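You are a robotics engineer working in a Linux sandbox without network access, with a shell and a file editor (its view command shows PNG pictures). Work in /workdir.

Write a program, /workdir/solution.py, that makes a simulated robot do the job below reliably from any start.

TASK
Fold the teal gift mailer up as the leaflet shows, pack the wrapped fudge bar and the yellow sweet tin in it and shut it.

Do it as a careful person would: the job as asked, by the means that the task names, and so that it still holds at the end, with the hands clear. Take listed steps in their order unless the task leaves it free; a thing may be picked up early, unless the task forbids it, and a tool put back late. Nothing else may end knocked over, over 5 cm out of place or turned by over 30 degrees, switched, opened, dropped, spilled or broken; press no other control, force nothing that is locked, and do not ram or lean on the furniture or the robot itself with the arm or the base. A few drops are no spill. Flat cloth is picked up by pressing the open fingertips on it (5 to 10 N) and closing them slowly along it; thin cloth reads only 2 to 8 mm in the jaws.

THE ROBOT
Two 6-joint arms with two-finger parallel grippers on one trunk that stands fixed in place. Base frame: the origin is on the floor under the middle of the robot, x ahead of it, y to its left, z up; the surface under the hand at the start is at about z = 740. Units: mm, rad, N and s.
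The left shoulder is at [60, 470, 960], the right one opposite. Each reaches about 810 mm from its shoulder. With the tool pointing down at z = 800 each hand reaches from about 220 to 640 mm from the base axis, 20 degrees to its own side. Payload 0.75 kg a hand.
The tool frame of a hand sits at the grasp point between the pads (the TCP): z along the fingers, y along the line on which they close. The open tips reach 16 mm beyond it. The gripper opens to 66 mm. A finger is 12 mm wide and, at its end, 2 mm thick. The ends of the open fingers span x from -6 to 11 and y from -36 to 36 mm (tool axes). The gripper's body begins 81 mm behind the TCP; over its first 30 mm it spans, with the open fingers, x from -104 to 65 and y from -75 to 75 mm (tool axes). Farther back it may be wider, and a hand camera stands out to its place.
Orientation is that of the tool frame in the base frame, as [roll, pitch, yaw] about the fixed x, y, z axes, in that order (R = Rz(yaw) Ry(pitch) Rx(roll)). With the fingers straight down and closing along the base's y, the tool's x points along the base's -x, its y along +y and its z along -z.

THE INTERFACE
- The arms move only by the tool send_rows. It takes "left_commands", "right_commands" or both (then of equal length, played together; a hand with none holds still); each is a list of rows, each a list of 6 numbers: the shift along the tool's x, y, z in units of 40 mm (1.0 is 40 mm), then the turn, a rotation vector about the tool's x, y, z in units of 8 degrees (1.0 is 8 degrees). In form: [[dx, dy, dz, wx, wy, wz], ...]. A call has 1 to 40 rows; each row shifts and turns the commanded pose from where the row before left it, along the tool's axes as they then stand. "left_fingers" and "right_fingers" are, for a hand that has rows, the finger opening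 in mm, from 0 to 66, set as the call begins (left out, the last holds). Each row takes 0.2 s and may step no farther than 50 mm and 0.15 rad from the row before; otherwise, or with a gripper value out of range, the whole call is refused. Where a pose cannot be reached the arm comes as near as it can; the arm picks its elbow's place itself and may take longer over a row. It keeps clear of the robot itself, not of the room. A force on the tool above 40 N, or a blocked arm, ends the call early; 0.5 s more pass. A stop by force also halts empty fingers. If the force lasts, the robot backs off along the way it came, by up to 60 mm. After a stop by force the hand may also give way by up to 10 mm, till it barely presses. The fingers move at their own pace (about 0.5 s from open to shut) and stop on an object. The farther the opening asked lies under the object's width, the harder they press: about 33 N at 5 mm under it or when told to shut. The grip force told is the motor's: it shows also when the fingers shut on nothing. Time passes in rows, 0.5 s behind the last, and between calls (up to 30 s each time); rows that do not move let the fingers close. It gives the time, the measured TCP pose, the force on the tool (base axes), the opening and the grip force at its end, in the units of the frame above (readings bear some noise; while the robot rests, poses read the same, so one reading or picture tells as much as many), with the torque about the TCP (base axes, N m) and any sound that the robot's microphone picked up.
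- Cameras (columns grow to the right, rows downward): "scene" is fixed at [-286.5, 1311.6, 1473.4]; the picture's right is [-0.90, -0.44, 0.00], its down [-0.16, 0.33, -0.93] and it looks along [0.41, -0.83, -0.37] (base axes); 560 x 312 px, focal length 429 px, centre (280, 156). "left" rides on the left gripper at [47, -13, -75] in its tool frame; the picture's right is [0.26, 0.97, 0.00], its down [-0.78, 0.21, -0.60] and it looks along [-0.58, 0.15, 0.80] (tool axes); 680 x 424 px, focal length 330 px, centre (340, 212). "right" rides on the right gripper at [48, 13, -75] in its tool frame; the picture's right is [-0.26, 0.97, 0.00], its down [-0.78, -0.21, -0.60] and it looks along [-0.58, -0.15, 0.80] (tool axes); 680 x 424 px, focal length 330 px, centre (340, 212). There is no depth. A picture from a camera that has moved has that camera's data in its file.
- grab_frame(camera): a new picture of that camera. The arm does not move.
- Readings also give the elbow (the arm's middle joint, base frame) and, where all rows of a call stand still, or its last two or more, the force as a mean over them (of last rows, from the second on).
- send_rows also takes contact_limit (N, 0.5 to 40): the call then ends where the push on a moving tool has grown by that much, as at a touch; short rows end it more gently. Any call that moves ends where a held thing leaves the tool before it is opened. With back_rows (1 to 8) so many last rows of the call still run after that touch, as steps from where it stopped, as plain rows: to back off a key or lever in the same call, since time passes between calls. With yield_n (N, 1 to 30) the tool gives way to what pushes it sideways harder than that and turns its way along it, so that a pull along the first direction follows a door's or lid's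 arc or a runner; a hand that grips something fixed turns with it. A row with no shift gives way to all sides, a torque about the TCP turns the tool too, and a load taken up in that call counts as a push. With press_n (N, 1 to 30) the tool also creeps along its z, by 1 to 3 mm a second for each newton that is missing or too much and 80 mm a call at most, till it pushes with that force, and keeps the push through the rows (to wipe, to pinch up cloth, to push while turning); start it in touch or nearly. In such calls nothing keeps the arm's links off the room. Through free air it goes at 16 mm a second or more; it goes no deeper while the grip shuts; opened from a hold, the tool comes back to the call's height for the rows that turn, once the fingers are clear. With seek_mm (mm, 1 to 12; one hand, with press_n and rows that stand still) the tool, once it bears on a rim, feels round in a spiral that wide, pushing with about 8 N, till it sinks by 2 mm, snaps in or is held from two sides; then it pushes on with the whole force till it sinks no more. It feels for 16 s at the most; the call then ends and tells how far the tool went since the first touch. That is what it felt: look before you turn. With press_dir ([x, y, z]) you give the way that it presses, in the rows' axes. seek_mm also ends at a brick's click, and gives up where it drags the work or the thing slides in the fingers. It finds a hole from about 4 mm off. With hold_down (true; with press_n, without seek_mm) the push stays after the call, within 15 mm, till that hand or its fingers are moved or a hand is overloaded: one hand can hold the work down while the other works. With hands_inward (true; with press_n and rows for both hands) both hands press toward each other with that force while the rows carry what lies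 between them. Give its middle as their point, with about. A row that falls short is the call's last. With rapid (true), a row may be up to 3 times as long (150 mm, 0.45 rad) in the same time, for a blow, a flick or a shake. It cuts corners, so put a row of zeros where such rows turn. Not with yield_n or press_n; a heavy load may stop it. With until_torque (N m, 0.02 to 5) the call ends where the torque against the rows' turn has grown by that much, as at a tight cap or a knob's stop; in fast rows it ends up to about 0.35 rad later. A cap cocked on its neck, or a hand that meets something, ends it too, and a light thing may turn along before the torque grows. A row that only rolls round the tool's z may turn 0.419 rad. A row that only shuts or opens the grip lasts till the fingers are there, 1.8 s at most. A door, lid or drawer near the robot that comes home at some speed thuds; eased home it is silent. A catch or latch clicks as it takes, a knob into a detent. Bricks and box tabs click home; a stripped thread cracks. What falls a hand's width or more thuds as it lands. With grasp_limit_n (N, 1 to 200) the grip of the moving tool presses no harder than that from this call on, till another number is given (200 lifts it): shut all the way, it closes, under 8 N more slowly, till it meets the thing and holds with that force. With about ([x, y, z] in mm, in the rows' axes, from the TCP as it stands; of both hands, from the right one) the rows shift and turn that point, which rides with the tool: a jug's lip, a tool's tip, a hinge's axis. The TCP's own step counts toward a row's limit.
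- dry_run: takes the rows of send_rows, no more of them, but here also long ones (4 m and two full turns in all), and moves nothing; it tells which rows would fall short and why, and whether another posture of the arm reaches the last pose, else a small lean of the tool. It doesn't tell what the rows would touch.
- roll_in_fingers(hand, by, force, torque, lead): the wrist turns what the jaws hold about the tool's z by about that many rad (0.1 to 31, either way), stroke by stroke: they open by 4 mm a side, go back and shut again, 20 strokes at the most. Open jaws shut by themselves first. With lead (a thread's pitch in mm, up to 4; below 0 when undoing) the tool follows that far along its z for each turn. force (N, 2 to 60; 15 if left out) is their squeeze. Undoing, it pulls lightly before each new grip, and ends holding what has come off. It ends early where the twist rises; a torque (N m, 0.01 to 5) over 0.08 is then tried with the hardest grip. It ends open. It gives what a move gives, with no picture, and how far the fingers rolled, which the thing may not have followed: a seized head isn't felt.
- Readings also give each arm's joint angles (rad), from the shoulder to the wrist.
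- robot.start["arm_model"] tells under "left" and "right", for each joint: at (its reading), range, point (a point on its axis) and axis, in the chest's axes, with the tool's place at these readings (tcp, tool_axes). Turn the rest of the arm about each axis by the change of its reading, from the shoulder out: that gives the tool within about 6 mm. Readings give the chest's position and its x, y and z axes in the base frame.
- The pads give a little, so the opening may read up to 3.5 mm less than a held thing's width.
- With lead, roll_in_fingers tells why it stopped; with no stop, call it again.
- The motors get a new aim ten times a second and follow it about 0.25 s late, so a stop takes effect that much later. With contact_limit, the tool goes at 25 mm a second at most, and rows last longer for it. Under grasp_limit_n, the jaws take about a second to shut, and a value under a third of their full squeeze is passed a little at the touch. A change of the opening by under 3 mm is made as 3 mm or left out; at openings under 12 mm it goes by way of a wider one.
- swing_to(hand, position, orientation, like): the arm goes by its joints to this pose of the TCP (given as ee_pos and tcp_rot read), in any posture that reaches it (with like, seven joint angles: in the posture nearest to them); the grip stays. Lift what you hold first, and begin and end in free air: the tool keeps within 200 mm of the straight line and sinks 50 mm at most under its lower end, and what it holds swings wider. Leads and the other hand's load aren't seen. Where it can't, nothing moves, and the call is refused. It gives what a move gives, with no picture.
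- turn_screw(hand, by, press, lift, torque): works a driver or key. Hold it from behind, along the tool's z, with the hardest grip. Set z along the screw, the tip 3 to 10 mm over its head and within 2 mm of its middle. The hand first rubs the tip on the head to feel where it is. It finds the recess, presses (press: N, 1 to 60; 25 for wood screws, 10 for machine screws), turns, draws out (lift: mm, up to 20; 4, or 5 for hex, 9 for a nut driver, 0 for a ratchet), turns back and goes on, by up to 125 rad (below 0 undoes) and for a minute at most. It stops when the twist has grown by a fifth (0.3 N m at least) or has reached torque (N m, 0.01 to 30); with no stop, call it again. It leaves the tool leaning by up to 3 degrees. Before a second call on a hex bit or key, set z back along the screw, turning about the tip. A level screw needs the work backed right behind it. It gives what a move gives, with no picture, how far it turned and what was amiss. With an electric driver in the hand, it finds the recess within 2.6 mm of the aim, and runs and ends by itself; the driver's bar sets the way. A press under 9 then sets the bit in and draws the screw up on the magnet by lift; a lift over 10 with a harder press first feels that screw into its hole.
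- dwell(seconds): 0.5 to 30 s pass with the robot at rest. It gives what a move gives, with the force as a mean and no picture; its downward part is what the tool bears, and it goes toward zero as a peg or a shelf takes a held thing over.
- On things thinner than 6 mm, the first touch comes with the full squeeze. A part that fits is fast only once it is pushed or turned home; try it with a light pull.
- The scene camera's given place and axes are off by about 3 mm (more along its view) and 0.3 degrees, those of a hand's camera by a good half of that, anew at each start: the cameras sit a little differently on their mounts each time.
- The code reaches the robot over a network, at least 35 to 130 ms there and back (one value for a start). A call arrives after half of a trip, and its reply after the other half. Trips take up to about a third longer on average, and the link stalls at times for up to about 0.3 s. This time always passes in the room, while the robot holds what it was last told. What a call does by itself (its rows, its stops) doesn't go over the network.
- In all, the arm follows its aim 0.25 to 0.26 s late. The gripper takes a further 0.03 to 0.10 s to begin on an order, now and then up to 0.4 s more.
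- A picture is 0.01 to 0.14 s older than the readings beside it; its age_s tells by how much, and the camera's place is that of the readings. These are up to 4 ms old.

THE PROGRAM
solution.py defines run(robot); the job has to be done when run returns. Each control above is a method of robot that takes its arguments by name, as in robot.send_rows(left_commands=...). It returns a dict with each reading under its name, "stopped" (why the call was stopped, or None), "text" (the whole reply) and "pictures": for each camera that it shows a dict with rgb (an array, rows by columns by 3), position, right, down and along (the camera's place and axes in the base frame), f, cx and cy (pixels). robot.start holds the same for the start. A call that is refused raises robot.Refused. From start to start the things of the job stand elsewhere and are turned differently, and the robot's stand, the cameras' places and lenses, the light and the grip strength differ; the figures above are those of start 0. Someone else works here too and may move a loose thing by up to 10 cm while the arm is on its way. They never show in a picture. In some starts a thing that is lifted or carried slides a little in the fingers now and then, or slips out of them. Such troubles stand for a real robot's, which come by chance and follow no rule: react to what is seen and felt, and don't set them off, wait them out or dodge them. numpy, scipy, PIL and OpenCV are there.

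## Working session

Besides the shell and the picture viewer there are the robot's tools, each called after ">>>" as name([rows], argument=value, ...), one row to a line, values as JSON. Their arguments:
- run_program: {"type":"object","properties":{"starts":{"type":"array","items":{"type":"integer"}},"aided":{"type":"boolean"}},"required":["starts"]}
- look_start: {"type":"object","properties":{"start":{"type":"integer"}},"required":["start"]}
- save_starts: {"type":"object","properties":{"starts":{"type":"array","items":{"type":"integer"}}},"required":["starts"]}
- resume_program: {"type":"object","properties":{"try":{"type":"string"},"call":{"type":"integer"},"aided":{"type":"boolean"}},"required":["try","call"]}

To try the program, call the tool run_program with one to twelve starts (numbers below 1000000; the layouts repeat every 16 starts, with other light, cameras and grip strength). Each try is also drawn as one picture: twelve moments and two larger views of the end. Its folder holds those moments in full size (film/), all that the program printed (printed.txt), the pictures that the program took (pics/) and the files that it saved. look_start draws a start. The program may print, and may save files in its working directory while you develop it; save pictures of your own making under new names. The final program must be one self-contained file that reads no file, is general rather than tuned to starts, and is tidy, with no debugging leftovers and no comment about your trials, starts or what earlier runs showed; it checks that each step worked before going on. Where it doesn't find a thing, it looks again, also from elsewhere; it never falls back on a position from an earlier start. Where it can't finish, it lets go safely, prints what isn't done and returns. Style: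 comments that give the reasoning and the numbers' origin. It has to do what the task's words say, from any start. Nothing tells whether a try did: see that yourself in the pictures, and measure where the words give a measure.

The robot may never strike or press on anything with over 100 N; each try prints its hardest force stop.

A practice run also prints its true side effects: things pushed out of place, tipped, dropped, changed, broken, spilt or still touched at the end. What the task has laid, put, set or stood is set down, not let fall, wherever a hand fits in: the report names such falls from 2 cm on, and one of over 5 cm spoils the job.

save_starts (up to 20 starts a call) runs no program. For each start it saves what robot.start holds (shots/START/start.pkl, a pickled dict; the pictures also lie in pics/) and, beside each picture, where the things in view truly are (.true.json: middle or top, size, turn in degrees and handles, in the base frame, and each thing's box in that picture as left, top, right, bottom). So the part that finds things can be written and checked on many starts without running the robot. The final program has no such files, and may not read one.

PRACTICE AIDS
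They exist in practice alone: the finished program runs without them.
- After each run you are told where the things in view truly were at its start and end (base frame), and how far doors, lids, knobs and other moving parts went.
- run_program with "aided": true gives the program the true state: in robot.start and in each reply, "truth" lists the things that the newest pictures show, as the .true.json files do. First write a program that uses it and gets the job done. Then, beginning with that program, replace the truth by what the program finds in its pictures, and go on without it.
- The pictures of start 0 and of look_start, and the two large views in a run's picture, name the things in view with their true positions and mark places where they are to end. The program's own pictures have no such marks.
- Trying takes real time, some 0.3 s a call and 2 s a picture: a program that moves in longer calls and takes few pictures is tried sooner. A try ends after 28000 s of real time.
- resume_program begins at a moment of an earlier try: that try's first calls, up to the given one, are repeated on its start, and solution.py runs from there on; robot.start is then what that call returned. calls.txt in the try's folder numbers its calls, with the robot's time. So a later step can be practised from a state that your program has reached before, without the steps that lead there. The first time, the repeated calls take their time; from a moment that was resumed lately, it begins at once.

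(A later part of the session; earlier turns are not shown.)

```bash
cd /workdir && cat src/e_model.py src/g_sight.py src/h_things.py
```

```text
# ---------------------------------------------------------------- the mailer as hinged panels

WALL, SIDE, EAR = 53.5, 88.3, 85.0       # creases of front and back wall (x), side walls and ears (y)
HEIGHT = 60.7                            # from the floor's crease to the next one


def make_panels():
    """name: (parent, a point of the crease, the direction away from it, outline), all on the flat blank."""
    def whole(half):
        return half + [(x, -y) for x, y in half[::-1]]

    panels = {
        "floor": (None, (0, 0), (1, 0), whole([(WALL, SIDE), (-WALL, SIDE)])),
        "front": ("floor", (-WALL, 0), (-1, 0), whole([(-WALL, EAR), (-114.2, EAR), (-114.2, 10), (-107, 7), (-104, 1)])),
        "back": ("floor", (WALL, 0), (1, 0), whole([(114.2, EAR), (WALL, EAR)])),
        "lid": ("back", (114.2, 0), (1, 0), whole([(217.7, 76.7), (114.2, 76.7)])),
        "tuck": ("lid", (217.7, 0), (1, 0), whole([(272, 50), (270.3, 58), (265.6, 65.1), (258.4, 69.8), (250, 71.5), (217.7, 71.5)])),
    }
    ear = [(56.5, EAR), (112, EAR), (111, 109), (97.5, 133), (60, 133), (56.5, 129)]
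    sides = {
        "outer": ("floor", SIDE, [(-54.3, SIDE), (54.3, SIDE), (54.3, 149.3), (-54.3, 149.3)]),
        "top": ("outer", 149.3, [(-50.3, 149.3), (50.3, 149.3), (50.3, 156.1), (-50.3, 156.1)]),
        "inner": ("top", 156.1, [(-50.3, 156.1), (50.3, 156.1), (48, 215), (-48, 215)]),
        "front ear": ("front", EAR, [(-x, y) for x, y in ear]),
        "back ear": ("back", EAR, ear),
        "wing": ("lid", 76.7, [(117.5, 76.7), (211.5, 76.7), (194, 128), (161.5, 128), (150, 120.5), (140, 113),
                               (130, 103), (122, 91), (118, 80)]),
    }
    for side in (1, -1):
        for name, (parent, crease, outline) in sides.items():
            panels[name, side] = (parent if parent in panels else (parent, side), (0, side * crease), (0, side),
                                  [(x, side * y) for x, y in outline])
    return {name: (parent, vec(*point, CARD / 2), vec(*out, 0), np.array([(x, y, CARD / 2) for x, y in outline]))
            for name, (parent, point, out, outline) in panels.items()}


PANELS = make_panels()
HINGES = list(PANELS)[1:]


class Mailer:
    """Where the mailer stands, and how far each panel is folded up from its parent (degrees)."""

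    def __init__(self, pose, angles=None):
        self.pose = pose
        self.angles = dict.fromkeys(HINGES, 0.0)
        self.angles.update(angles or {})

    def folded(self, angles):
        return Mailer(self.pose, {**self.angles, **angles})

    def frame(self, name):
        """The pose that takes a panel's points on the flat blank to where they are now."""
        parent = PANELS[name][0]
        return self.frame(parent) @ self.hinge(name) if parent else self.pose

    def frames(self):
        """The frames of all panels, as arrays of origins and of axes."""
        found = {"floor": self.pose}
        for name in HINGES:
            found[name] = found[PANELS[name][0]] @ self.hinge(name)
        return np.array([f.p for f in found.values()]), np.array([f.R for f in found.values()])

    def hinge(self, name):
        _, crease, out, _ = PANELS[name]
        turn = rot(vec(out[1], -out[0], 0) * np.radians(self.angles[name]))
        return Pose(crease - turn @ crease, turn)

    def on(self, name, radius, along=0.0, off=0.0):
        """A point of a panel: so far from its crease, along the crease's x or y, and off its outer face."""
        _, crease, out, _ = PANELS[name]
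        return self.frame(name) @ (crease + out * radius + np.abs(np.cross(out, UP)) * along - UP * (off + CARD / 2))


# ---------------------------------------------------------------- seeing the half-folded mailer
# The hinged model is laid over a picture and moved till its outline lies on the teal card's.
# Its state is x, y, yaw and the angle of each hinge.

def panel_rims(step=4.0):
    """Points along all panels' outlines, the outward direction at each, and its panel's number."""
    rows = []
    for k, (_, _, _, outline) in enumerate(PANELS.values()):
        turn = np.sign(np.cross(outline, np.roll(outline, -1, 0))[:, 2].sum())
        for a, b in zip(outline, np.roll(outline, -1, 0)):
            along = unit(b - a)
            rows += [(*a + along * u, *np.cross(along, UP) * turn, k) for u in np.arange(2, np.linalg.norm(b - a) - 1.9, step)]
    rows = np.array(rows)
    return rows[:, :3], rows[:, 3:6], rows[:, 6].astype(int)


def carried_by(name):
    return [name] + carried_by(PANELS[name][0]) if name else []


RIM, RIM_OUT, RIM_PANEL = panel_rims()
CORNERS = np.vstack([panel[3] for panel in PANELS.values()])
CORNER_PANEL = np.repeat(np.arange(len(PANELS)), [len(panel[3]) for panel in PANELS.values()])
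CREASE, CREASE_AXIS = np.array([(crease, np.cross(out, UP)) for _, crease, out, _ in PANELS.values()]).swapaxes(0, 1)
MOVES = np.array([[hinge in carried_by(name) for hinge in HINGES] for name in PANELS])
CAMERA_SPREAD = np.full(6, 1.0)      # what calibration leaves of a camera's error, in the units of nudged()


def state_of(box):
    return np.r_[box.pose.p[:2], box.pose.yaw(), [box.angles[name] for name in HINGES]]


def mailer_of(x):
    return Mailer(flat(*x[:3]), dict(zip(HINGES, x[3:])))


def on_faces(points, panel, frames, eye):
    """Where points of the blank's middle plane lie on the face that their panel turns to the eye."""
    p, R = frames
    side = np.sign(((eye - p) * R[:, :, 2]).sum(1) - CARD / 2)
    return np.einsum("nij,nj->ni", R[panel], points) + (p + R[:, :, 2] * side[:, None] * CARD / 2)[panel]


def at_pixels(image, uv, outside=0):
    return cv2.remap(image, np.atleast_2d(uv.astype("f4")).reshape(len(uv), -1, 2), None, cv2.INTER_LINEAR,
                     borderValue=outside).reshape(uv.shape[:-1] + image.shape[2:])


class View:
    """What a camera sees, or would see, from one pose; both grippers hide part of it."""

    def __init__(self, pic, camera, fingers, other):
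        self.pic, self.camera, self.hidden = pic, camera, fingers.astype("u1")
        centres, radii = other
        for uv, depth, radius in zip(*project(centres, camera, pic), radii):
            if depth > radius:
                cv2.circle(self.hidden, uv.astype(int).tolist(), int(pic["f"] * (radius + 4) / depth), 1, -1)

    def develop(self):
        """Sort the picture into card, clearly not card, and too dark or hidden to tell."""
        self.soft = cv2.GaussianBlur(self.pic["rgb"].astype("f4"), (0, 0), 0.9)
        teal, bright, seen = tealness(self.soft), self.soft.max(-1), self.hidden == 0
        self.card, self.clear = (teal > 0.22) & (bright > 22) & seen, (teal < 0.04) & (bright > 50) & seen
        self.votes = cv2.resize(self.clear.astype("f4") - self.card, None, fx=0.25, fy=0.25, interpolation=cv2.INTER_AREA)
        return self

    def shadow(self, frames, camera, shrink=1):
        """The pixels that the model covers."""
        uv = project(on_faces(CORNERS, CORNER_PANEL, frames, camera.p), camera, self.pic)[0]
        uv = np.clip(((uv + 0.5) / shrink - 0.5) * 16, -1e5, 1e5).astype("i4")
        mask = np.zeros(np.array(self.hidden.shape) // shrink, "u1")
        for k in range(len(PANELS)):
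            cv2.fillPoly(mask, [uv[CORNER_PANEL == k]], 1, shift=4)
        return mask

    def mismatch(self, frames):
        """Pixels of background under the model, less those of card."""
        return 16 * float(self.votes[self.shadow(frames, self.camera, 4) > 0].sum())

    def outline(self, frames, camera):
        """The rim points on the model's outline: pixel, outward direction, and how far each
        moves that way for a unit of each number of the state and of the camera's nudge."""
        p, R = frames
        points = on_faces(RIM, RIM_PANEL, frames, camera.p)
        outward = np.einsum("nij,nj->ni", R[RIM_PANEL], RIM_OUT)
        uv, depth = project(points, camera, self.pic)
        along = project(points + np.cross(outward, R[RIM_PANEL, :, 2]), camera, self.pic)[0] - uv
        across = along[:, ::-1] * (1, -1) / np.maximum(np.linalg.norm(along, axis=1), 1e-6)[:, None]
        across *= np.sign(((project(points + outward, camera, self.pic)[0] - uv) * across).sum(1))[:, None]
        line = uv[:, None] + across[:, None] * vec(-4, -2, 2.5, 5)[:, None]
        keep = (at_pixels(self.shadow(frames, camera), line) == (1, 1, 0, 0)).all(1)
        keep &= ~at_pixels(self.hidden, line, 1).any(1) & (depth > 50)
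        points, uv, depth, across, panel = (a[keep] for a in (points, uv, depth, across, RIM_PANEL))
        middle = (self.pic["cx"], self.pic["cy"])
        pull = np.c_[across * self.pic["f"], -(across * (uv - middle)).sum(1)] @ camera.R.T / depth[:, None]
        moment = np.cross(points, pull)
        axes, creases = np.einsum("nij,nj->ni", R, CREASE_AXIS), np.einsum("nij,nj->ni", R, CREASE) + p
        axes[0], creases[0] = UP, p[0]
        turns = np.radians(moment @ axes.T + pull @ np.cross(creases, axes).T) * np.c_[np.ones(len(panel)), MOVES[panel]]
        return uv, across, np.c_[pull[:, :2], turns], -np.c_[pull, np.cross(points - camera.p, pull) / 300]

    def offsets(self, uv, across, reach):
        """How far outward from each pixel the card truly ends; nan where no end is seen within reach."""
        steps = np.arange(-reach - 3, reach + 3.01, 0.5)
        grid = uv[:, None] + across[:, None] * steps[:, None]
        line = at_pixels(self.soft, grid)
        teal, colour = tealness(line), line[..., 1:].mean(-1) - line[..., 0]
        fall = colour[:, 4:-8] - colour[:, 8:-4]
        ends = (teal[:, :-12] > 0.2) & (teal[:, 12:] < 0.06) & (at_pixels(self.hidden, grid, 1)[:, 12:] == 0)
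        peak = ends & (fall >= np.roll(fall, 1, 1)) & (fall > np.roll(fall, -1, 1)) & (fall > 10)
        peak[:, [0, -1]] = False
        best = np.argmin(np.where(peak, np.abs(steps[6:-6]) - fall / 40, np.inf), 1)
        return np.where(peak.any(1), steps[6:-6][best], np.nan)


def refine(views, x, prior, spread, reaches):
    """Gauss-Newton steps that lay the outline on the edges seen. Returns the state, the cameras and its spread."""
    size, x = len(x), np.r_[x, np.zeros(6 * len(views))]
    prior, spread = np.r_[prior, np.zeros(6 * len(views))], np.r_[spread, np.tile(CAMERA_SPREAD, len(views))]
    for reach in reaches:
        frames, knowledge, pull = mailer_of(x).frames(), np.diag(spread ** -2), (prior - x) / spread ** 2
        for i, view in enumerate(views):
            own = np.r_[:size, size + 6 * i:size + 6 * i + 6]
            uv, across, by_state, by_camera = view.outline(frames, nudged(view.camera, x[own[size:]]))
            off = view.offsets(uv, across, reach) if len(uv) else np.zeros(0)
            jac, off = np.c_[by_state, by_camera][np.isfinite(off)], off[np.isfinite(off)]
            # errors along one edge go together, so each point counts as 2.5 px; far ones count less
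            weight = 1 / 2.5 ** 2 / (1 + (3 * off / reach) ** 2)
            knowledge[np.ix_(own, own)] += jac.T * weight @ jac
            pull[own] += jac.T * weight @ off
        x = x + np.linalg.solve(knowledge, pull)
    cameras = [nudged(view.camera, nudge) for view, nudge in zip(views, x[size:].reshape(-1, 6))]
    return x[:size], cameras, np.linalg.inv(knowledge)[:size, :size]


def unexplained(views, x, cameras):
    """The share of pixels that speak against a state, leaving out a seam of 3 px along its outline."""
    frames, seam, wrong, right = mailer_of(x).frames(), np.ones((7, 7), "u1"), 0, 1
    for view, camera in zip(views, cameras):
        mask = view.shadow(frames, camera)
        labels = ndi.label(view.card)[0]
        joined = np.isin(labels, np.unique(labels[mask > 0])) & view.card       # not the leaflet's drawings
        solid = cv2.morphologyEx(view.clear.astype("u1"), cv2.MORPH_OPEN, seam)    # nor cut edges and slots
        packed = project(flat(*x[:3]) @ np.mgrid[-50:51:100, -75:76:150, 0:23:22].reshape(3, -1).T, camera, view.pic)[0]
        cv2.fillConvexPoly(solid, cv2.convexHull(packed.astype("i4")), 0)           # nor what is packed
        wrong += (cv2.erode(mask, seam) & solid).sum() + (joined & (cv2.dilate(mask, seam) == 0)).sum()
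        right += (view.card & (mask > 0)).sum()
    return wrong / (wrong + right)


def fit_mailer(views, guesses, spread):
    """The state that best explains the views, from guesses at it; the first is the likeliest."""
    def cost(x):
        frames = mailer_of(x).frames()
        return sum(view.mismatch(frames) for view in views) + 20 * (((x - guesses[0]) / spread) ** 2).sum()

    def descend(x):
        for size in (16, 8, 4):
            for k in np.flatnonzero(spread > 4).tolist() * 2:
                x = min((x + np.eye(len(x))[k] * size * u * (0.4 if k == 2 else 1) for u in (0, -1, 1)), key=cost)
        return x

    def polish(x):
        x, cameras, doubt = refine(views, x, x if np.hypot(*(x - guesses[0])[:2]) > 40 else guesses[0], spread, (12, 12, 8, 6, 4, 3, 3))
        return unexplained(views, x, cameras), x, doubt

    best = polish(guesses[0])
    if best[0] > 0.004:
        best = min([best] + [polish(descend(x)) for x in guesses], key=lambda found: found[0] + 0.002 * (found is not best))
    if best[0] > 0.03:                 # someone may have moved it
        shifts = np.mgrid[-120:121:30, -120:121:30, -40:41:20].reshape(3, -1).T
        seeds = sorted((guesses[0] + np.pad(d, (0, len(HINGES))) for d in shifts),
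                       key=lambda x: sum(view.mismatch(mailer_of(x).frames()) for view in views))
        best = min([best] + [polish(descend(x)) for x in seeds[:3]], key=lambda found: found[0])
    return best


def best_view(rig, hand, doubt, wanted, tried):
    """The pose whose picture would leave the least doubt about the wanted numbers of the state."""
    frames, blocks, other, options = rig.box.frames(), obstacles(rig.box), rig.other(hand), []
    corners = on_faces(CORNERS, CORNER_PANEL, frames, rig.box.pose.p)
    target = (corners.min(0) + corners.max(0)) / 2
    other, pic = balls(other, other.aim, other.opening), dict(hand.lens, hand=hand, opening=66)
    fingers = finger_mask(pic)
    for yaw in np.arange(-110, 31, 35) * hand.side:
        for pitch, roll in (-15, 0), (10, -25), (10, 25), (10, 0), (35, 0):
            pose = viewpoint(hand, target, rz(yaw) @ ry(pitch) @ rx(roll) @ DOWN, 310)
            pose.p[0] = max(pose.p[0], 215)
            q, err = hand.solve(pose)
            if err > 0.5 or min(q[2], q[4]) < 0.35 or clearance(balls(hand, q, 66), blocks, other) < 25:
                continue
            camera = hand.camera(q)
            if all(np.linalg.norm(camera.p - view.camera.p) > 60 for view in tried):
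                jac = np.hstack(View(pic, camera, fingers, other).outline(frames, camera)[2:]) / 2.5
                knowledge = jac.T @ jac + block_diag(np.linalg.inv(doubt), np.diag(CAMERA_SPREAD ** -2))
                left = np.diag(np.linalg.inv(knowledge))[wanted]
                options.append((np.log(left + 0.5).sum() + np.abs(q - hand.aim).max() / 4, pose))
    return min(options, key=lambda option: option[0])[1] if options else None


def take_view(rig, hand):
    other, pic = rig.other(hand), rig.look(hand)
    return View(pic, hand.camera(pic["q"]), finger_mask(pic), balls(other, other.q, other.opening)).develop()


def inspect(rig, hand, expected=None):
    """Look at the mailer after a step that should have brought some panels to the expected angles."""
    expected, before, other = expected or {}, state_of(rig.box), rig.other(hand)
    rig.box = rig.box.folded(expected)
    guess, changed = state_of(rig.box), [3 + HINGES.index(name) for name in expected]
    spread = np.r_[15, 15, 8, np.where(np.abs(guess[3:]) < 0.5, 0.3, 3)]
    spread[changed] = 15
    guesses = [guess, (guess + before) / 2, before] if expected else [guess]
    if not other.holds:
        travel(rig, {other: parked(other)})
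    views, doubt = [], np.diag(spread ** 2)
    for count in range(1, 5):
        pose = best_view(rig, hand, doubt, [0, 1, 2] + changed, views)
        if pose is None:
            break
        travel(rig, {hand: pose}, {hand: 66})
        rig.move({hand: pose}, rest=1)
        views.append(take_view(rig, hand))
        wrong, x, doubt = fit_mailer(views, guesses, spread)
        sure = np.sqrt(np.diag(doubt))
        x, wrong = seen(rig, views, guesses, spread, x, wrong, sure)
        if wrong < 0.03:
            rig.box = mailer_of(x)
            if sure[:3].max() < 2.5 and (sure[changed] < 5).all() or count > 1:
                return rig.box.angles
        else:
            doubt = np.diag(spread ** 2)
    raise Failed("the mailer could not be made out")


# ---------------------------------------------------------------- the fudge bar and the tin

THICK = 18.0
# length, width, and a grip in N; the fudge's stays under the 7 N that dents soft food
THINGS = {"tin": (70, 46, 15), "fudge": (96, 36, 4)}


def find_labels(view, floor):
    """Poses of the things whose white label, about 57 x 36 mm and on top, is in full view."""
    soft = view.soft + 6
    warmth = (soft[..., 0] - soft[..., 2]) / soft.sum(-1)          # the labels are 0.11 under the wood
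    if view.clear.sum() < 5000:
        return {}
    wood = np.median(warmth[view.clear])
    white = (warmth < wood - 0.055) & (tealness(view.soft) < 0.12) & (soft.max(-1) > 45) & (view.hidden == 0)
    white = cv2.morphologyEx(ndi.binary_fill_holes(white).astype("u1"), cv2.MORPH_OPEN, np.ones((5, 5), "u1"))
    found = {}
    for contour in cv2.findContours(white, cv2.RETR_EXTERNAL, cv2.CHAIN_APPROX_NONE)[0]:
        rim = on_plane(rays(cv2.convexHull(contour)[:, 0], view.pic), view.camera, floor + THICK)[:, :2].astype("f4")
        m = cv2.moments(rim)
        if not 1200 < m["m00"] < 2700:
            continue
        spread, axes = np.linalg.eigh(np.array([[m["mu20"], m["mu11"]], [m["mu11"], m["mu02"]]]) / m["m00"])
        yaw = (np.degrees(np.arctan2(axes[1, 1], axes[0, 1])) + 90) % 180 - 90
        pose = Pose((m["m10"] / m["m00"], m["m01"] / m["m00"], floor), rz(yaw))
        ends = project(pose @ [(x, y, THICK) for x in (-32, 32) for y in (-11, 11)], view.camera, view.pic)[0]
        if 1.4 < np.sqrt(spread[1] / spread[0]) < 1.8 and np.median(at_pixels(warmth, ends)) > wood - 0.02:
            # the tin's oval fills 0.79 of its frame, the bar's label all of it
            found["tin" if m["m00"] < 0.87 * np.prod(cv2.minAreaRect(rim)[1]) else "fudge"] = pose
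    return found


def spot_things(rig, hand):
    """Take a picture and note where the things in it lie, on the table or in the mailer."""
    view = take_view(rig, hand)
    found = find_labels(view, TABLE)
    found.update({name: pose for name, pose in find_labels(view, TABLE + CARD).items() if on_floor(rig.box, pose)})
    rig.things.update(found)
    noted(rig, view, found)
    return found


def on_floor(box, thing):
    return (np.abs((box.pose.inv() @ thing.p)[:2]) < (WALL, SIDE)).all()


def find_thing(rig, name):
    """Look where a thing was last seen, then all over the left of the table."""
    hand = rig.left
    spots = [vec(x, y, TABLE) for x, y in ((330, 160), (500, 120), (320, 280), (480, 250), (350, 30), (560, 0), (600, 180))]
    travel(rig, {rig.right: parked(rig.right)})
    for spot in ([rig.things[name].p] if name in rig.things else []) + spots:
        pose = overlook(hand, spot, 340, -30)
        if clearance(balls(hand, hand.solve(pose)[0], 66), obstacles(rig.box), balls(rig.right, rig.right.aim, 66)) > 15:
            travel(rig, {hand: pose}, {hand: 66})
            if name in spot_things(rig, hand):
                return rig.things[name]
    raise Failed("the %s was not found" % name)


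def holding(hand, name):
    return abs(hand.opening - THINGS[name][1] + 1) < 4


def pick(rig, name, grip):
    """Take a thing by its long sides, with the fingertips at grip in its frame. Returns whether that worked."""
    hand, (_, width, force) = rig.left, THINGS[name]
    thing = find_thing(rig, name)
    travel(rig, {hand: (thing @ grip).moved(UP * 70)}, {hand: 66})
    rig.move({hand: hand.goal()}, rest=1)
    # a last look from close by, as someone may have moved it meanwhile
    again = spot_things(rig, hand).get(name)
    if again is None or np.linalg.norm(again.p - thing.p) > 20:
        return False
    if again.R[:, 0] @ thing.R[:, 0] < 0:
        again = again @ Pose((0, 0, 0), rz(180))
    rig.place({hand: [(again @ grip).moved(UP * 30), again @ grip]}, 60)
    rig.grip({hand: 0}, 8, grasp_limit_n=force)
    say(rig, 'picked %s %.1f' % (name, hand.opening))
    if not holding(hand, name):
        release(rig, hand, 66)
    return holding(hand, name)


def release(rig, hand, opening):
    rig.grip({hand: opening}, 3, grasp_limit_n=200)
    rig.move({hand: hand.goal().moved(UP * 70)}, 100)


def put_aside(rig, name, place):
    """Carry a thing out of the blank's way, so low that a slip does no harm."""
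    hand, grip = rig.left, Pose((0, 0, 5), DOWN)
    for _ in range(5):
        if not pick(rig, name, grip):
            continue
        rig.move({hand: [hand.goal().moved(UP * 10), (place @ grip).moved(UP * 10)]}, 120)
        rig.move({hand: place @ grip}, 30, rest=1)
        arrived = holding(hand, name)
        release(rig, hand, 66)
        if arrived:
            rig.things[name] = place
            return
    raise Failed("the %s could not be put aside" % name)


def clear_table(rig):
    """The blank needs the middle of the table, so both things go to its near left corner."""
    for name in THINGS:
        if name not in rig.things:
            find_thing(rig, name)
    nearest_first = sorted(THINGS, key=lambda name: rig.things[name].p @ (1, -1, 0))
    for name, y in zip(nearest_first, (325, 255)):
        put_aside(rig, name, flat(290, y, 0))
```

```bash
cd /workdir && cat src/k_work.py
```

```text
# ---------------------------------------------------------------- basic moves on the mailer

def leaning(azimuth, tilt, roll=0):
    """Tool axes of a hand that leans by tilt toward an azimuth.

    With roll 0 the fingers are abreast and the camera is below; with roll +-90 one lies over the other.
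    """
    return rz(azimuth - 180) @ ry(-tilt) @ DOWN @ rz(roll)


def stacked(azimuth, tilt, camera=180):
    """One finger over the other, with the camera toward an azimuth. Also the lower finger's sign."""
    roll = 90 if sind(camera - azimuth) * (leaning(0, 0, 90)[1, 0]) > 0 else -90
    return leaning(azimuth, tilt, roll), int(np.sign(leaning(0, 0, roll)[0, 1]))


def finger_at(point, R, sign, opening):
    """The pose that puts the tip of one finger (sign: its side along the tool's y) at a point."""
    return Pose(np.asarray(point, float) - R[:, 1] * sign * opening / 2, R)


def steps(first, last, size=5):
    return np.linspace(first, last, int(np.ceil(abs(last - first) / size)) + 1)


def press(rig, poses, force=12.0):
    """Come straight down on the card at {hand: pose} and lean on it."""
    rig.place({h: p.moved(UP * 8) for h, p in poses.items()}, 100, fingers={h: 0 for h in poses}, within=2)
    rig.move({h: [p, h.loaded(p, -UP * force)] for h, p in poses.items()}, 25)


def let_go(rig, hands, rise=40):
    """Take the load off first, so that the card isn't dragged."""
    rig.move({h: [h.tip(), h.tip().moved(UP * 10), h.tip().moved(UP * rise)] for h in hands}, 60)


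def slide(rig, goal, spots, lean=25):
    """Drag the flat blank toward a goal with fingertips pressed on it at {hand: (x, y)}."""
    def on(hand, pose):
        return Pose(pose @ (*spots[hand], CARD), leaning(hand.side * 110, lean))

    start = rig.box.pose
    travel(rig, {h: on(h, start).moved(UP * 60) if h in spots else parked(h) for h in rig.hands}, {h: 0 for h in spots})
    press(rig, {h: on(h, start) for h in spots}, 5)
    way = [start.toward(goal, u) for u in np.linspace(0, 1, 20)]
    rig.move({h: [h.loaded(on(h, b), 3 * unit(on(h, b).p - on(h, a).p) - 5 * UP) for a, b in zip(way, way[1:])] for h in spots}, 80)
    say(rig, 'slid', goal, list(spots))
    let_go(rig, list(spots), 60)
    rig.box = Mailer(goal)


def curl(rig, hand, box, name, length, along, angle=32, weight=22, squeeze=12, camera=180):
    """Bend a flat panel up: one finger stands behind its crease, the other squeezes its edge, and the hand rocks."""
    _, _, out, _ = PANELS[name]
    out = box.pose.R @ out
    azimuth = np.degrees(np.arctan2(out[1], out[0]))
    span = min(length + 7, 66)
    edge = box.pose @ (Mailer(flat(0, 0, 0)).on(name, length - 2, along) - UP * TABLE)
    foot = edge - out * span + UP * CARD
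    R, outer = stacked(azimuth, 4.5, camera)
    start = finger_at(edge + out * 7, R, outer, span)

    def rocked(tilt, force):
        R = stacked(azimuth, tilt, camera)[0]
        return hand.loaded(finger_at(foot, R, -outer, span), -UP * force, foot)

    travel(rig, {rig.other(hand): parked(rig.other(hand)), hand: start.moved(UP * 60)}, {hand: span})
    rig.place({hand: start.moved(UP * 6)}, 80)
    # The outer finger comes down on the table and nudges the blank, so it is sure to lie against the edge.
    rig.move({hand: [start, start.moved(-out * 8), hand.loaded(finger_at(edge, stacked(azimuth, 2.5, camera)[0], outer, span), -UP * weight)]}, 25)
    say(rig, 'down', box.pose, [hand])
    rig.move({hand: rocked(2, weight)}, fingers={hand: span - 12}, rest=3, grasp_limit_n=squeeze)
    width = hand.opening
    rig.move({hand: [rocked(a, weight) for a in steps(2, -angle)[1:]]}, 60, rest=3)
    say(rig, 'curled %.1f %.1f' % (width, hand.opening), box.pose, [hand])
    held = hand.opening > span - 9
    rig.move({hand: rocked(-angle, 3)}, fingers={hand: 66}, rest=2, grasp_limit_n=200)
    let_go(rig, [hand], 50)
    say(rig, 'free', box.pose, [hand])
    return held


def sweep(box, name, keys, azimuth, opening=0, camera=180):
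    """Poses that keep the lower fingertip on a panel's outer face, through (angle, radius, along, tilt) keys."""
    poses = []
    for a, b in zip(np.array(keys, float), np.array(keys[1:], float)):
        for u in np.linspace(0, 1, int(abs(b[0] - a[0]) / 5) + 2)[1:]:
            angle, radius, along, tilt = a + (b - a) * u
            R, lower = stacked(azimuth, tilt, camera)
            poses.append(finger_at(box.folded({name: angle}).on(name, radius, along, 0 if opening else 1), R, lower, opening))
    return poses


def raise_back(rig, box):
    left, right = rig.hands
    yaw = box.pose.yaw()
    hold = Pose(box.pose @ (15, 0, CARD), stacked(-88, 48)[0])
    R, lower = stacked(88, 60)
    start = finger_at(box.pose @ (280, 10, 4.5), R, lower, 66)
    travel(rig, {right: hold.moved(UP * 60), left: start.moved(UP * 50)}, {left: 66, right: 0})
    press(rig, {right: hold}, 16)
    rig.place({left: start}, 80)
    rig.move({left: [finger_at(box.pose @ p, R, lower, 66) for p in ((266, 10, 4.5), (240, 10, 10))]}, 40)
    say(rig, 'under', box.pose, [left, right])
    keys = [(3, 186, 10, 60), (15, 188, 10, 60), (30, 190, 10, 58), (50, 192, 10, 55), (75, 194, 10, 50), (100, 195, 10, 45), (112, 195, 10, 45)]
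    for a, b in zip(keys, keys[1:]):
        rig.move({left: sweep(box, "back", [a, b], 88, 66)}, 60)
        say(rig, str(b), box.pose, [left])
    dwell(rig, 10)
    rig.move({left: sweep(box, "back", [keys[-1], keys[-2], keys[-3], (45, 200, 10, 55), (40, 240, 10, 55)], 88, 66)}, 100)
    say(rig, 'off', box.pose, [left, right])
    let_go(rig, [right], 30)


def felt_angle(hand, box, name, opening, sign):
    """The angle of a panel whose outer face touches this fingertip."""
    _, crease, out, _ = PANELS[name]
    tip = hand.tip() @ (0, sign * opening / 2, 0)
    d = box.folded({name: 0}).frame(name).inv() @ tip - crease
    return np.degrees(np.arctan2(d[2], d @ out) + (CARD / 2 + (0 if opening else 1)) / np.hypot(d[2], d @ out))


def overfold(rig, hand, holder, box, name, key, azimuth, opening=0, goal=144):
    """Push a panel on from key till it is felt to be at its goal; the soft arms give way by up to 25 degrees."""
    lower, held, key = stacked(azimuth, key[3])[1], holder.tip().p, list(key)
    for _ in range(4):
        shifted = Mailer(box.pose.moved((holder.tip().p - held) * (1, 1, 0)), box.angles)
        short = goal - felt_angle(hand, shifted, name, opening, lower)
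        say(rig, 'short %.0f' % short, box.pose, [hand, holder])
        if short < 1.5 or key[0] >= goal + 25:
            break
        last, key = key, [min(key[0] + short + 2, goal + 25)] + key[1:]
        rig.move({hand: sweep(box, name, [last, key], azimuth, opening)}, 40, rest=1)
    dwell(rig, 2)
    return key


def crease_back(rig, box):
    left, right = rig.hands
    yaw = box.pose.yaw()
    hold = Pose(box.pose @ (-50, -80, CARD), leaning(yaw - 140, 45, 105))
    keys = [(35, 200, -40, 70), (40, 140, -50, 70), (60, 125, -55, 70), (80, 80, -55, 65), (100, 50, -55, 55), (135, 50, -55, 45)]
    travel(rig, {right: hold.moved(UP * 50), left: sweep(box, "back", keys[:1] * 2, 88)[0]}, {left: 0, right: 0})
    press(rig, {right: hold}, 20)
    rig.move({left: sweep(box, "back", keys, 88)}, 70)
    key = overfold(rig, left, right, box, "back", keys[-1], 88)
    rig.move({left: sweep(box, "back", [key, (90, 48, -55, 55), (25, 110, -55, 55)], 88)}, 80)
    say(rig, 'off', box.pose, [left, right])
    let_go(rig, [left, right], 60)
    say(rig, 'back', box.pose, [left])


def raise_front(rig, box):
    left, right = rig.hands
    yaw = box.pose.yaw()
    hold = Pose(box.pose @ (18, 75, CARD), leaning(yaw + 90, 40, 90))
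    azimuth = -85
    R, lower = stacked(azimuth, 60)
    start = finger_at(box.pose @ (-122, 45, 4.5), R, lower, 66)
    travel(rig, {left: hold.moved(UP * 70), right: start.moved(UP * 50)}, {left: 0, right: 66})
    press(rig, {left: hold}, 20)
    rig.place({right: start}, 80)
    rig.move({right: [finger_at(box.pose @ p, R, lower, 66) for p in ((-108, 45, 4.5), (-98, 45, 8))]}, 40)
    keys = [(10, 45, 45, 60), (30, 47, 45, 60), (60, 48, 45, 60), (90, 48, 45, 55), (135, 48, 45, 50)]
    for a, b in zip(keys, keys[1:]):
        say(rig, str(a), box.pose, [left, right])
        rig.move({right: sweep(box, "front", [a, b], azimuth, 66)}, 50)
    key = overfold(rig, right, left, box, "front", keys[-1], azimuth, 66)
    rig.move({right: sweep(box, "front", [key, (90, 50, 45, 50), (50, 70, 45, 50)], azimuth, 66)}, 80)
    let_go(rig, [left, right], 70)
    say(rig, 'front', box.pose, [right])


def front_grip(hand, box, lean=32, along=38, depth=30):
    """The pose that pinches the standing front wall from above, leaning to the hand's own side."""
    wall = box.frame("front")
    # On the flat blank the fingers would lie level, pointing at the crease.
    R = wall.R @ ry(-90) @ rz(90 * hand.side) @ DOWN @ ry(lean)
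    return Pose(box.on("front", HEIGHT - depth, hand.side * along, -CARD / 2), R)


def take_front(rig, hand, box):
    grip = front_grip(hand, box.folded({'front': 88}), 32 if abs(box.pose.yaw()) < 30 else 12)
    above = grip.moved(-grip.R[:, 2] * 60)
    travel(rig, {hand: above}, {hand: 34})
    rig.place({hand: grip}, 80)
    rig.grip({hand: 0}, 4)
    hand.holds = grip
    say(rig, 'gripped %.1f' % hand.opening, box.pose, [hand])


def drop_front(rig, hand):
    rig.move({hand: hand.holds}, 30)
    rig.grip({hand: 30}, 3)
    rig.move({hand: hand.goal().moved(-hand.goal().R[:, 2] * 60)}, 100, free=True)
    hand.holds = None


def carry_box(rig, hand, box, goal):
    grip = box.pose.inv() @ hand.holds
    hand.holds = goal @ grip
    rig.move({hand: [box.pose.toward(goal, u).moved(UP * 2) @ grip for u in np.linspace(0, 1, 12)] + [hand.holds]}, 100, rest=1)
    box.pose = goal
    say(rig, 'carried', box.pose, [hand])


def fold_ear(rig, hand, box, wall, goal=158):
    name, back = (wall + " ear", hand.side), 1 if wall == "back" else -1

    def path(*keys):
        poses = []
        for angle in steps(*keys):
            radius, height, tilt, azimuth = (np.interp(angle, (-42, 0, 90, 150), v) for v in (
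                (50, 38, 37, 37), (32, 30, 18, 14), (58, 58, 52, 50), (92, 95, 100, 90 + 18 * back)))
            poses += sweep(box, name, [(angle, radius, back * (WALL + height), tilt)] * 2, box.pose.yaw() + hand.side * azimuth, 0, 0)
        return poses

    start = path(-42, -42)[0]
    travel(rig, {hand: start.moved(-start.R[:, 2] * 35)}, {hand: 0})
    rig.place({hand: start}, 80)
    keys = (-42, 10, 60, 100, goal)
    for a, b in zip(keys, keys[1:]):
        rig.move({hand: path(a, b)}, 50)
        say(rig, str(b), box.pose, [hand])
    away = path(goal, 60)
    rig.move({hand: away + [away[-1].moved(-start.R[:, 2] * 50)]}, 80)
    say(rig, 'ear', box.pose, rig.hands)


def raise_side(rig, hand, box):
    holder, side = rig.other(hand), hand.side
    grip, azimuth = holder.holds, box.pose.yaw() + side * 90
    R, lower = stacked(azimuth, 60, 0)
    start = finger_at(box.pose @ (0, side * 232, 5), R, lower, 66)
    travel(rig, {hand: start.moved(UP * 40)}, {hand: 66})
    rig.place({hand: start}, 60)
    edge = box.pose @ Pose((0, -side * SIDE, 0), np.eye(3))
    rig.move({holder: edge @ Pose((0, 0, 1), rx(side * 5)) @ edge.inv() @ grip}, 40)
    say(rig, 'lifted', box.pose, rig.hands)
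    rig.move({hand: [finger_at(box.pose @ (0, side * y, z), R, lower, 66) for y, z in ((210, 5), (190, 9))]}, 40)
    say(rig, 'under', box.pose, rig.hands)
    rig.move({holder: [grip, holder.loaded(grip, -UP * 14)]}, 30)
    keys = [(5, 102, 0, 60), (30, 104, 0, 60), (60, 106, 0, 60), (90, 106, 0, 60), (115, 106, 0, 60)]
    for a, b in zip(keys, keys[1:]):
        say(rig, str(a[0]), box.pose, [hand])
        rig.move({hand: sweep(box, ("outer", side), [a, b], azimuth, 66, 0)}, 60)
    say(rig, 'up', box.pose, [hand])
    rig.move({hand: sweep(box, ("outer", side), [keys[-1], (60, 112, 0, 60), (45, 160, 0, 60)], azimuth, 66, 0)}, 80)
    say(rig, 'side', box.pose, [hand])


def over_side(hand, box, y, z, tilt, opening):
    """Fingers astride a side wall, the inner one at (y, z)."""
    R, outer = stacked(box.pose.yaw() + hand.side * 90, tilt, 0)
    return finger_at(box.pose @ (-2, hand.side * y, z), R @ ry(7), -outer, opening)


def roll_side(rig, hand, box):
    holder = rig.other(hand)
    rig.move({holder: holder.loaded(holder.holds, -UP * 14)}, 30)
    travel(rig, {hand: over_side(hand, box, 190, 80, 15, 55)}, {hand: 55})
    rig.move({hand: [over_side(hand, box, *key, 55) for key in ((140, 96, 19), (100, 104, 24), (70, 100, 26), (48, 84, 28), (42, 68, 28))]}, 70)
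    for key in (42, 46, 15, 50), (50, 30, 0, 40), (61, 32, 0, 29), (71, 36, 0, 19):
        rig.move({hand: over_side(hand, box, *key)}, 50, {hand: key[3]})
        say(rig, str(key), box.pose, [hand])


def lock_side(rig, hand, box):
    def tilted(pose, tilt, y, z):
        pivot = box.pose @ Pose((0, hand.side * y, z), np.eye(3))
        return pivot @ Pose((0, 0, 0), rx(hand.side * tilt)) @ pivot.inv() @ pose

    for _ in range(4):
        rig.move({hand: over_side(hand, box, 80, 38, 0, 10)}, 50, {hand: 16}, rest=1)
        rig.grip({hand: 0}, 3)
        grip = hand.tip()
        say(rig, 'pinched %.1f' % hand.opening, box.pose, [hand])
        if hand.opening > 10:
            rig.move({hand: tilted(grip, -14, 90, 38).moved(UP * 3)}, 40, rest=2)
            say(rig, 'lifted %.1f' % hand.opening, box.pose, [hand])
            rig.move({hand: grip}, 40, rest=1)
            say(rig, 'level %.1f' % hand.opening, box.pose, [hand])
        rig.move({hand: hand.loaded(tilted(grip, 18, 90, 62), -UP * 14)}, 40, rest=2)
        clicks = rig.reply["text"].count("click")
        say(rig, 'tilted', box.pose, [hand])
        rig.move({hand: tilted(grip, 18, 90, 62)}, 30)
        if clicks:
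            break
    rig.move({hand: [over_side(hand, box, 70, z, 0, 30) for z in (45, 85)]}, 80, {hand: 30})
    say(rig, 'open', box.pose, [hand])


def press_top(rig, hand, box):
    on = Pose(box.pose @ (-2, hand.side * 82.5, 66), box.pose.R @ ry(-20) @ rz(hand.side * 90) @ DOWN)
    travel(rig, {hand: on.moved(UP * 30)}, {hand: 0})
    press(rig, {hand: on}, 20)
    say(rig, 'pressed', box.pose, [hand])
    let_go(rig, [hand])
    say(rig, 'off', box.pose, [hand])


def stand_back(rig, hand, box, goal=97):
    """Bring back wall and lid upright with the pad of an open finger, reaching in behind the wing."""
    def pose(angle):
        R = leaning(box.pose.yaw() + hand.side * 90, 70)
        return finger_at(box.folded({"back": angle}).on("lid", 65, hand.side * 66), R, hand.side, 66)

    start = pose(box.angles["back"] - 14)
    travel(rig, {hand: start.moved(-start.R[:, 2] * 85)}, {hand: 66})
    rig.move({hand: [start] + [pose(a) for a in steps(box.angles["back"] - 14, goal)]}, 70, rest=1)
    say(rig, 'stood', box.pose, [hand])
    rig.move({hand: [pose(70), pose(70).moved(-start.R[:, 2] * 85)]}, 90)
    say(rig, 'off', box.pose, [hand])
```

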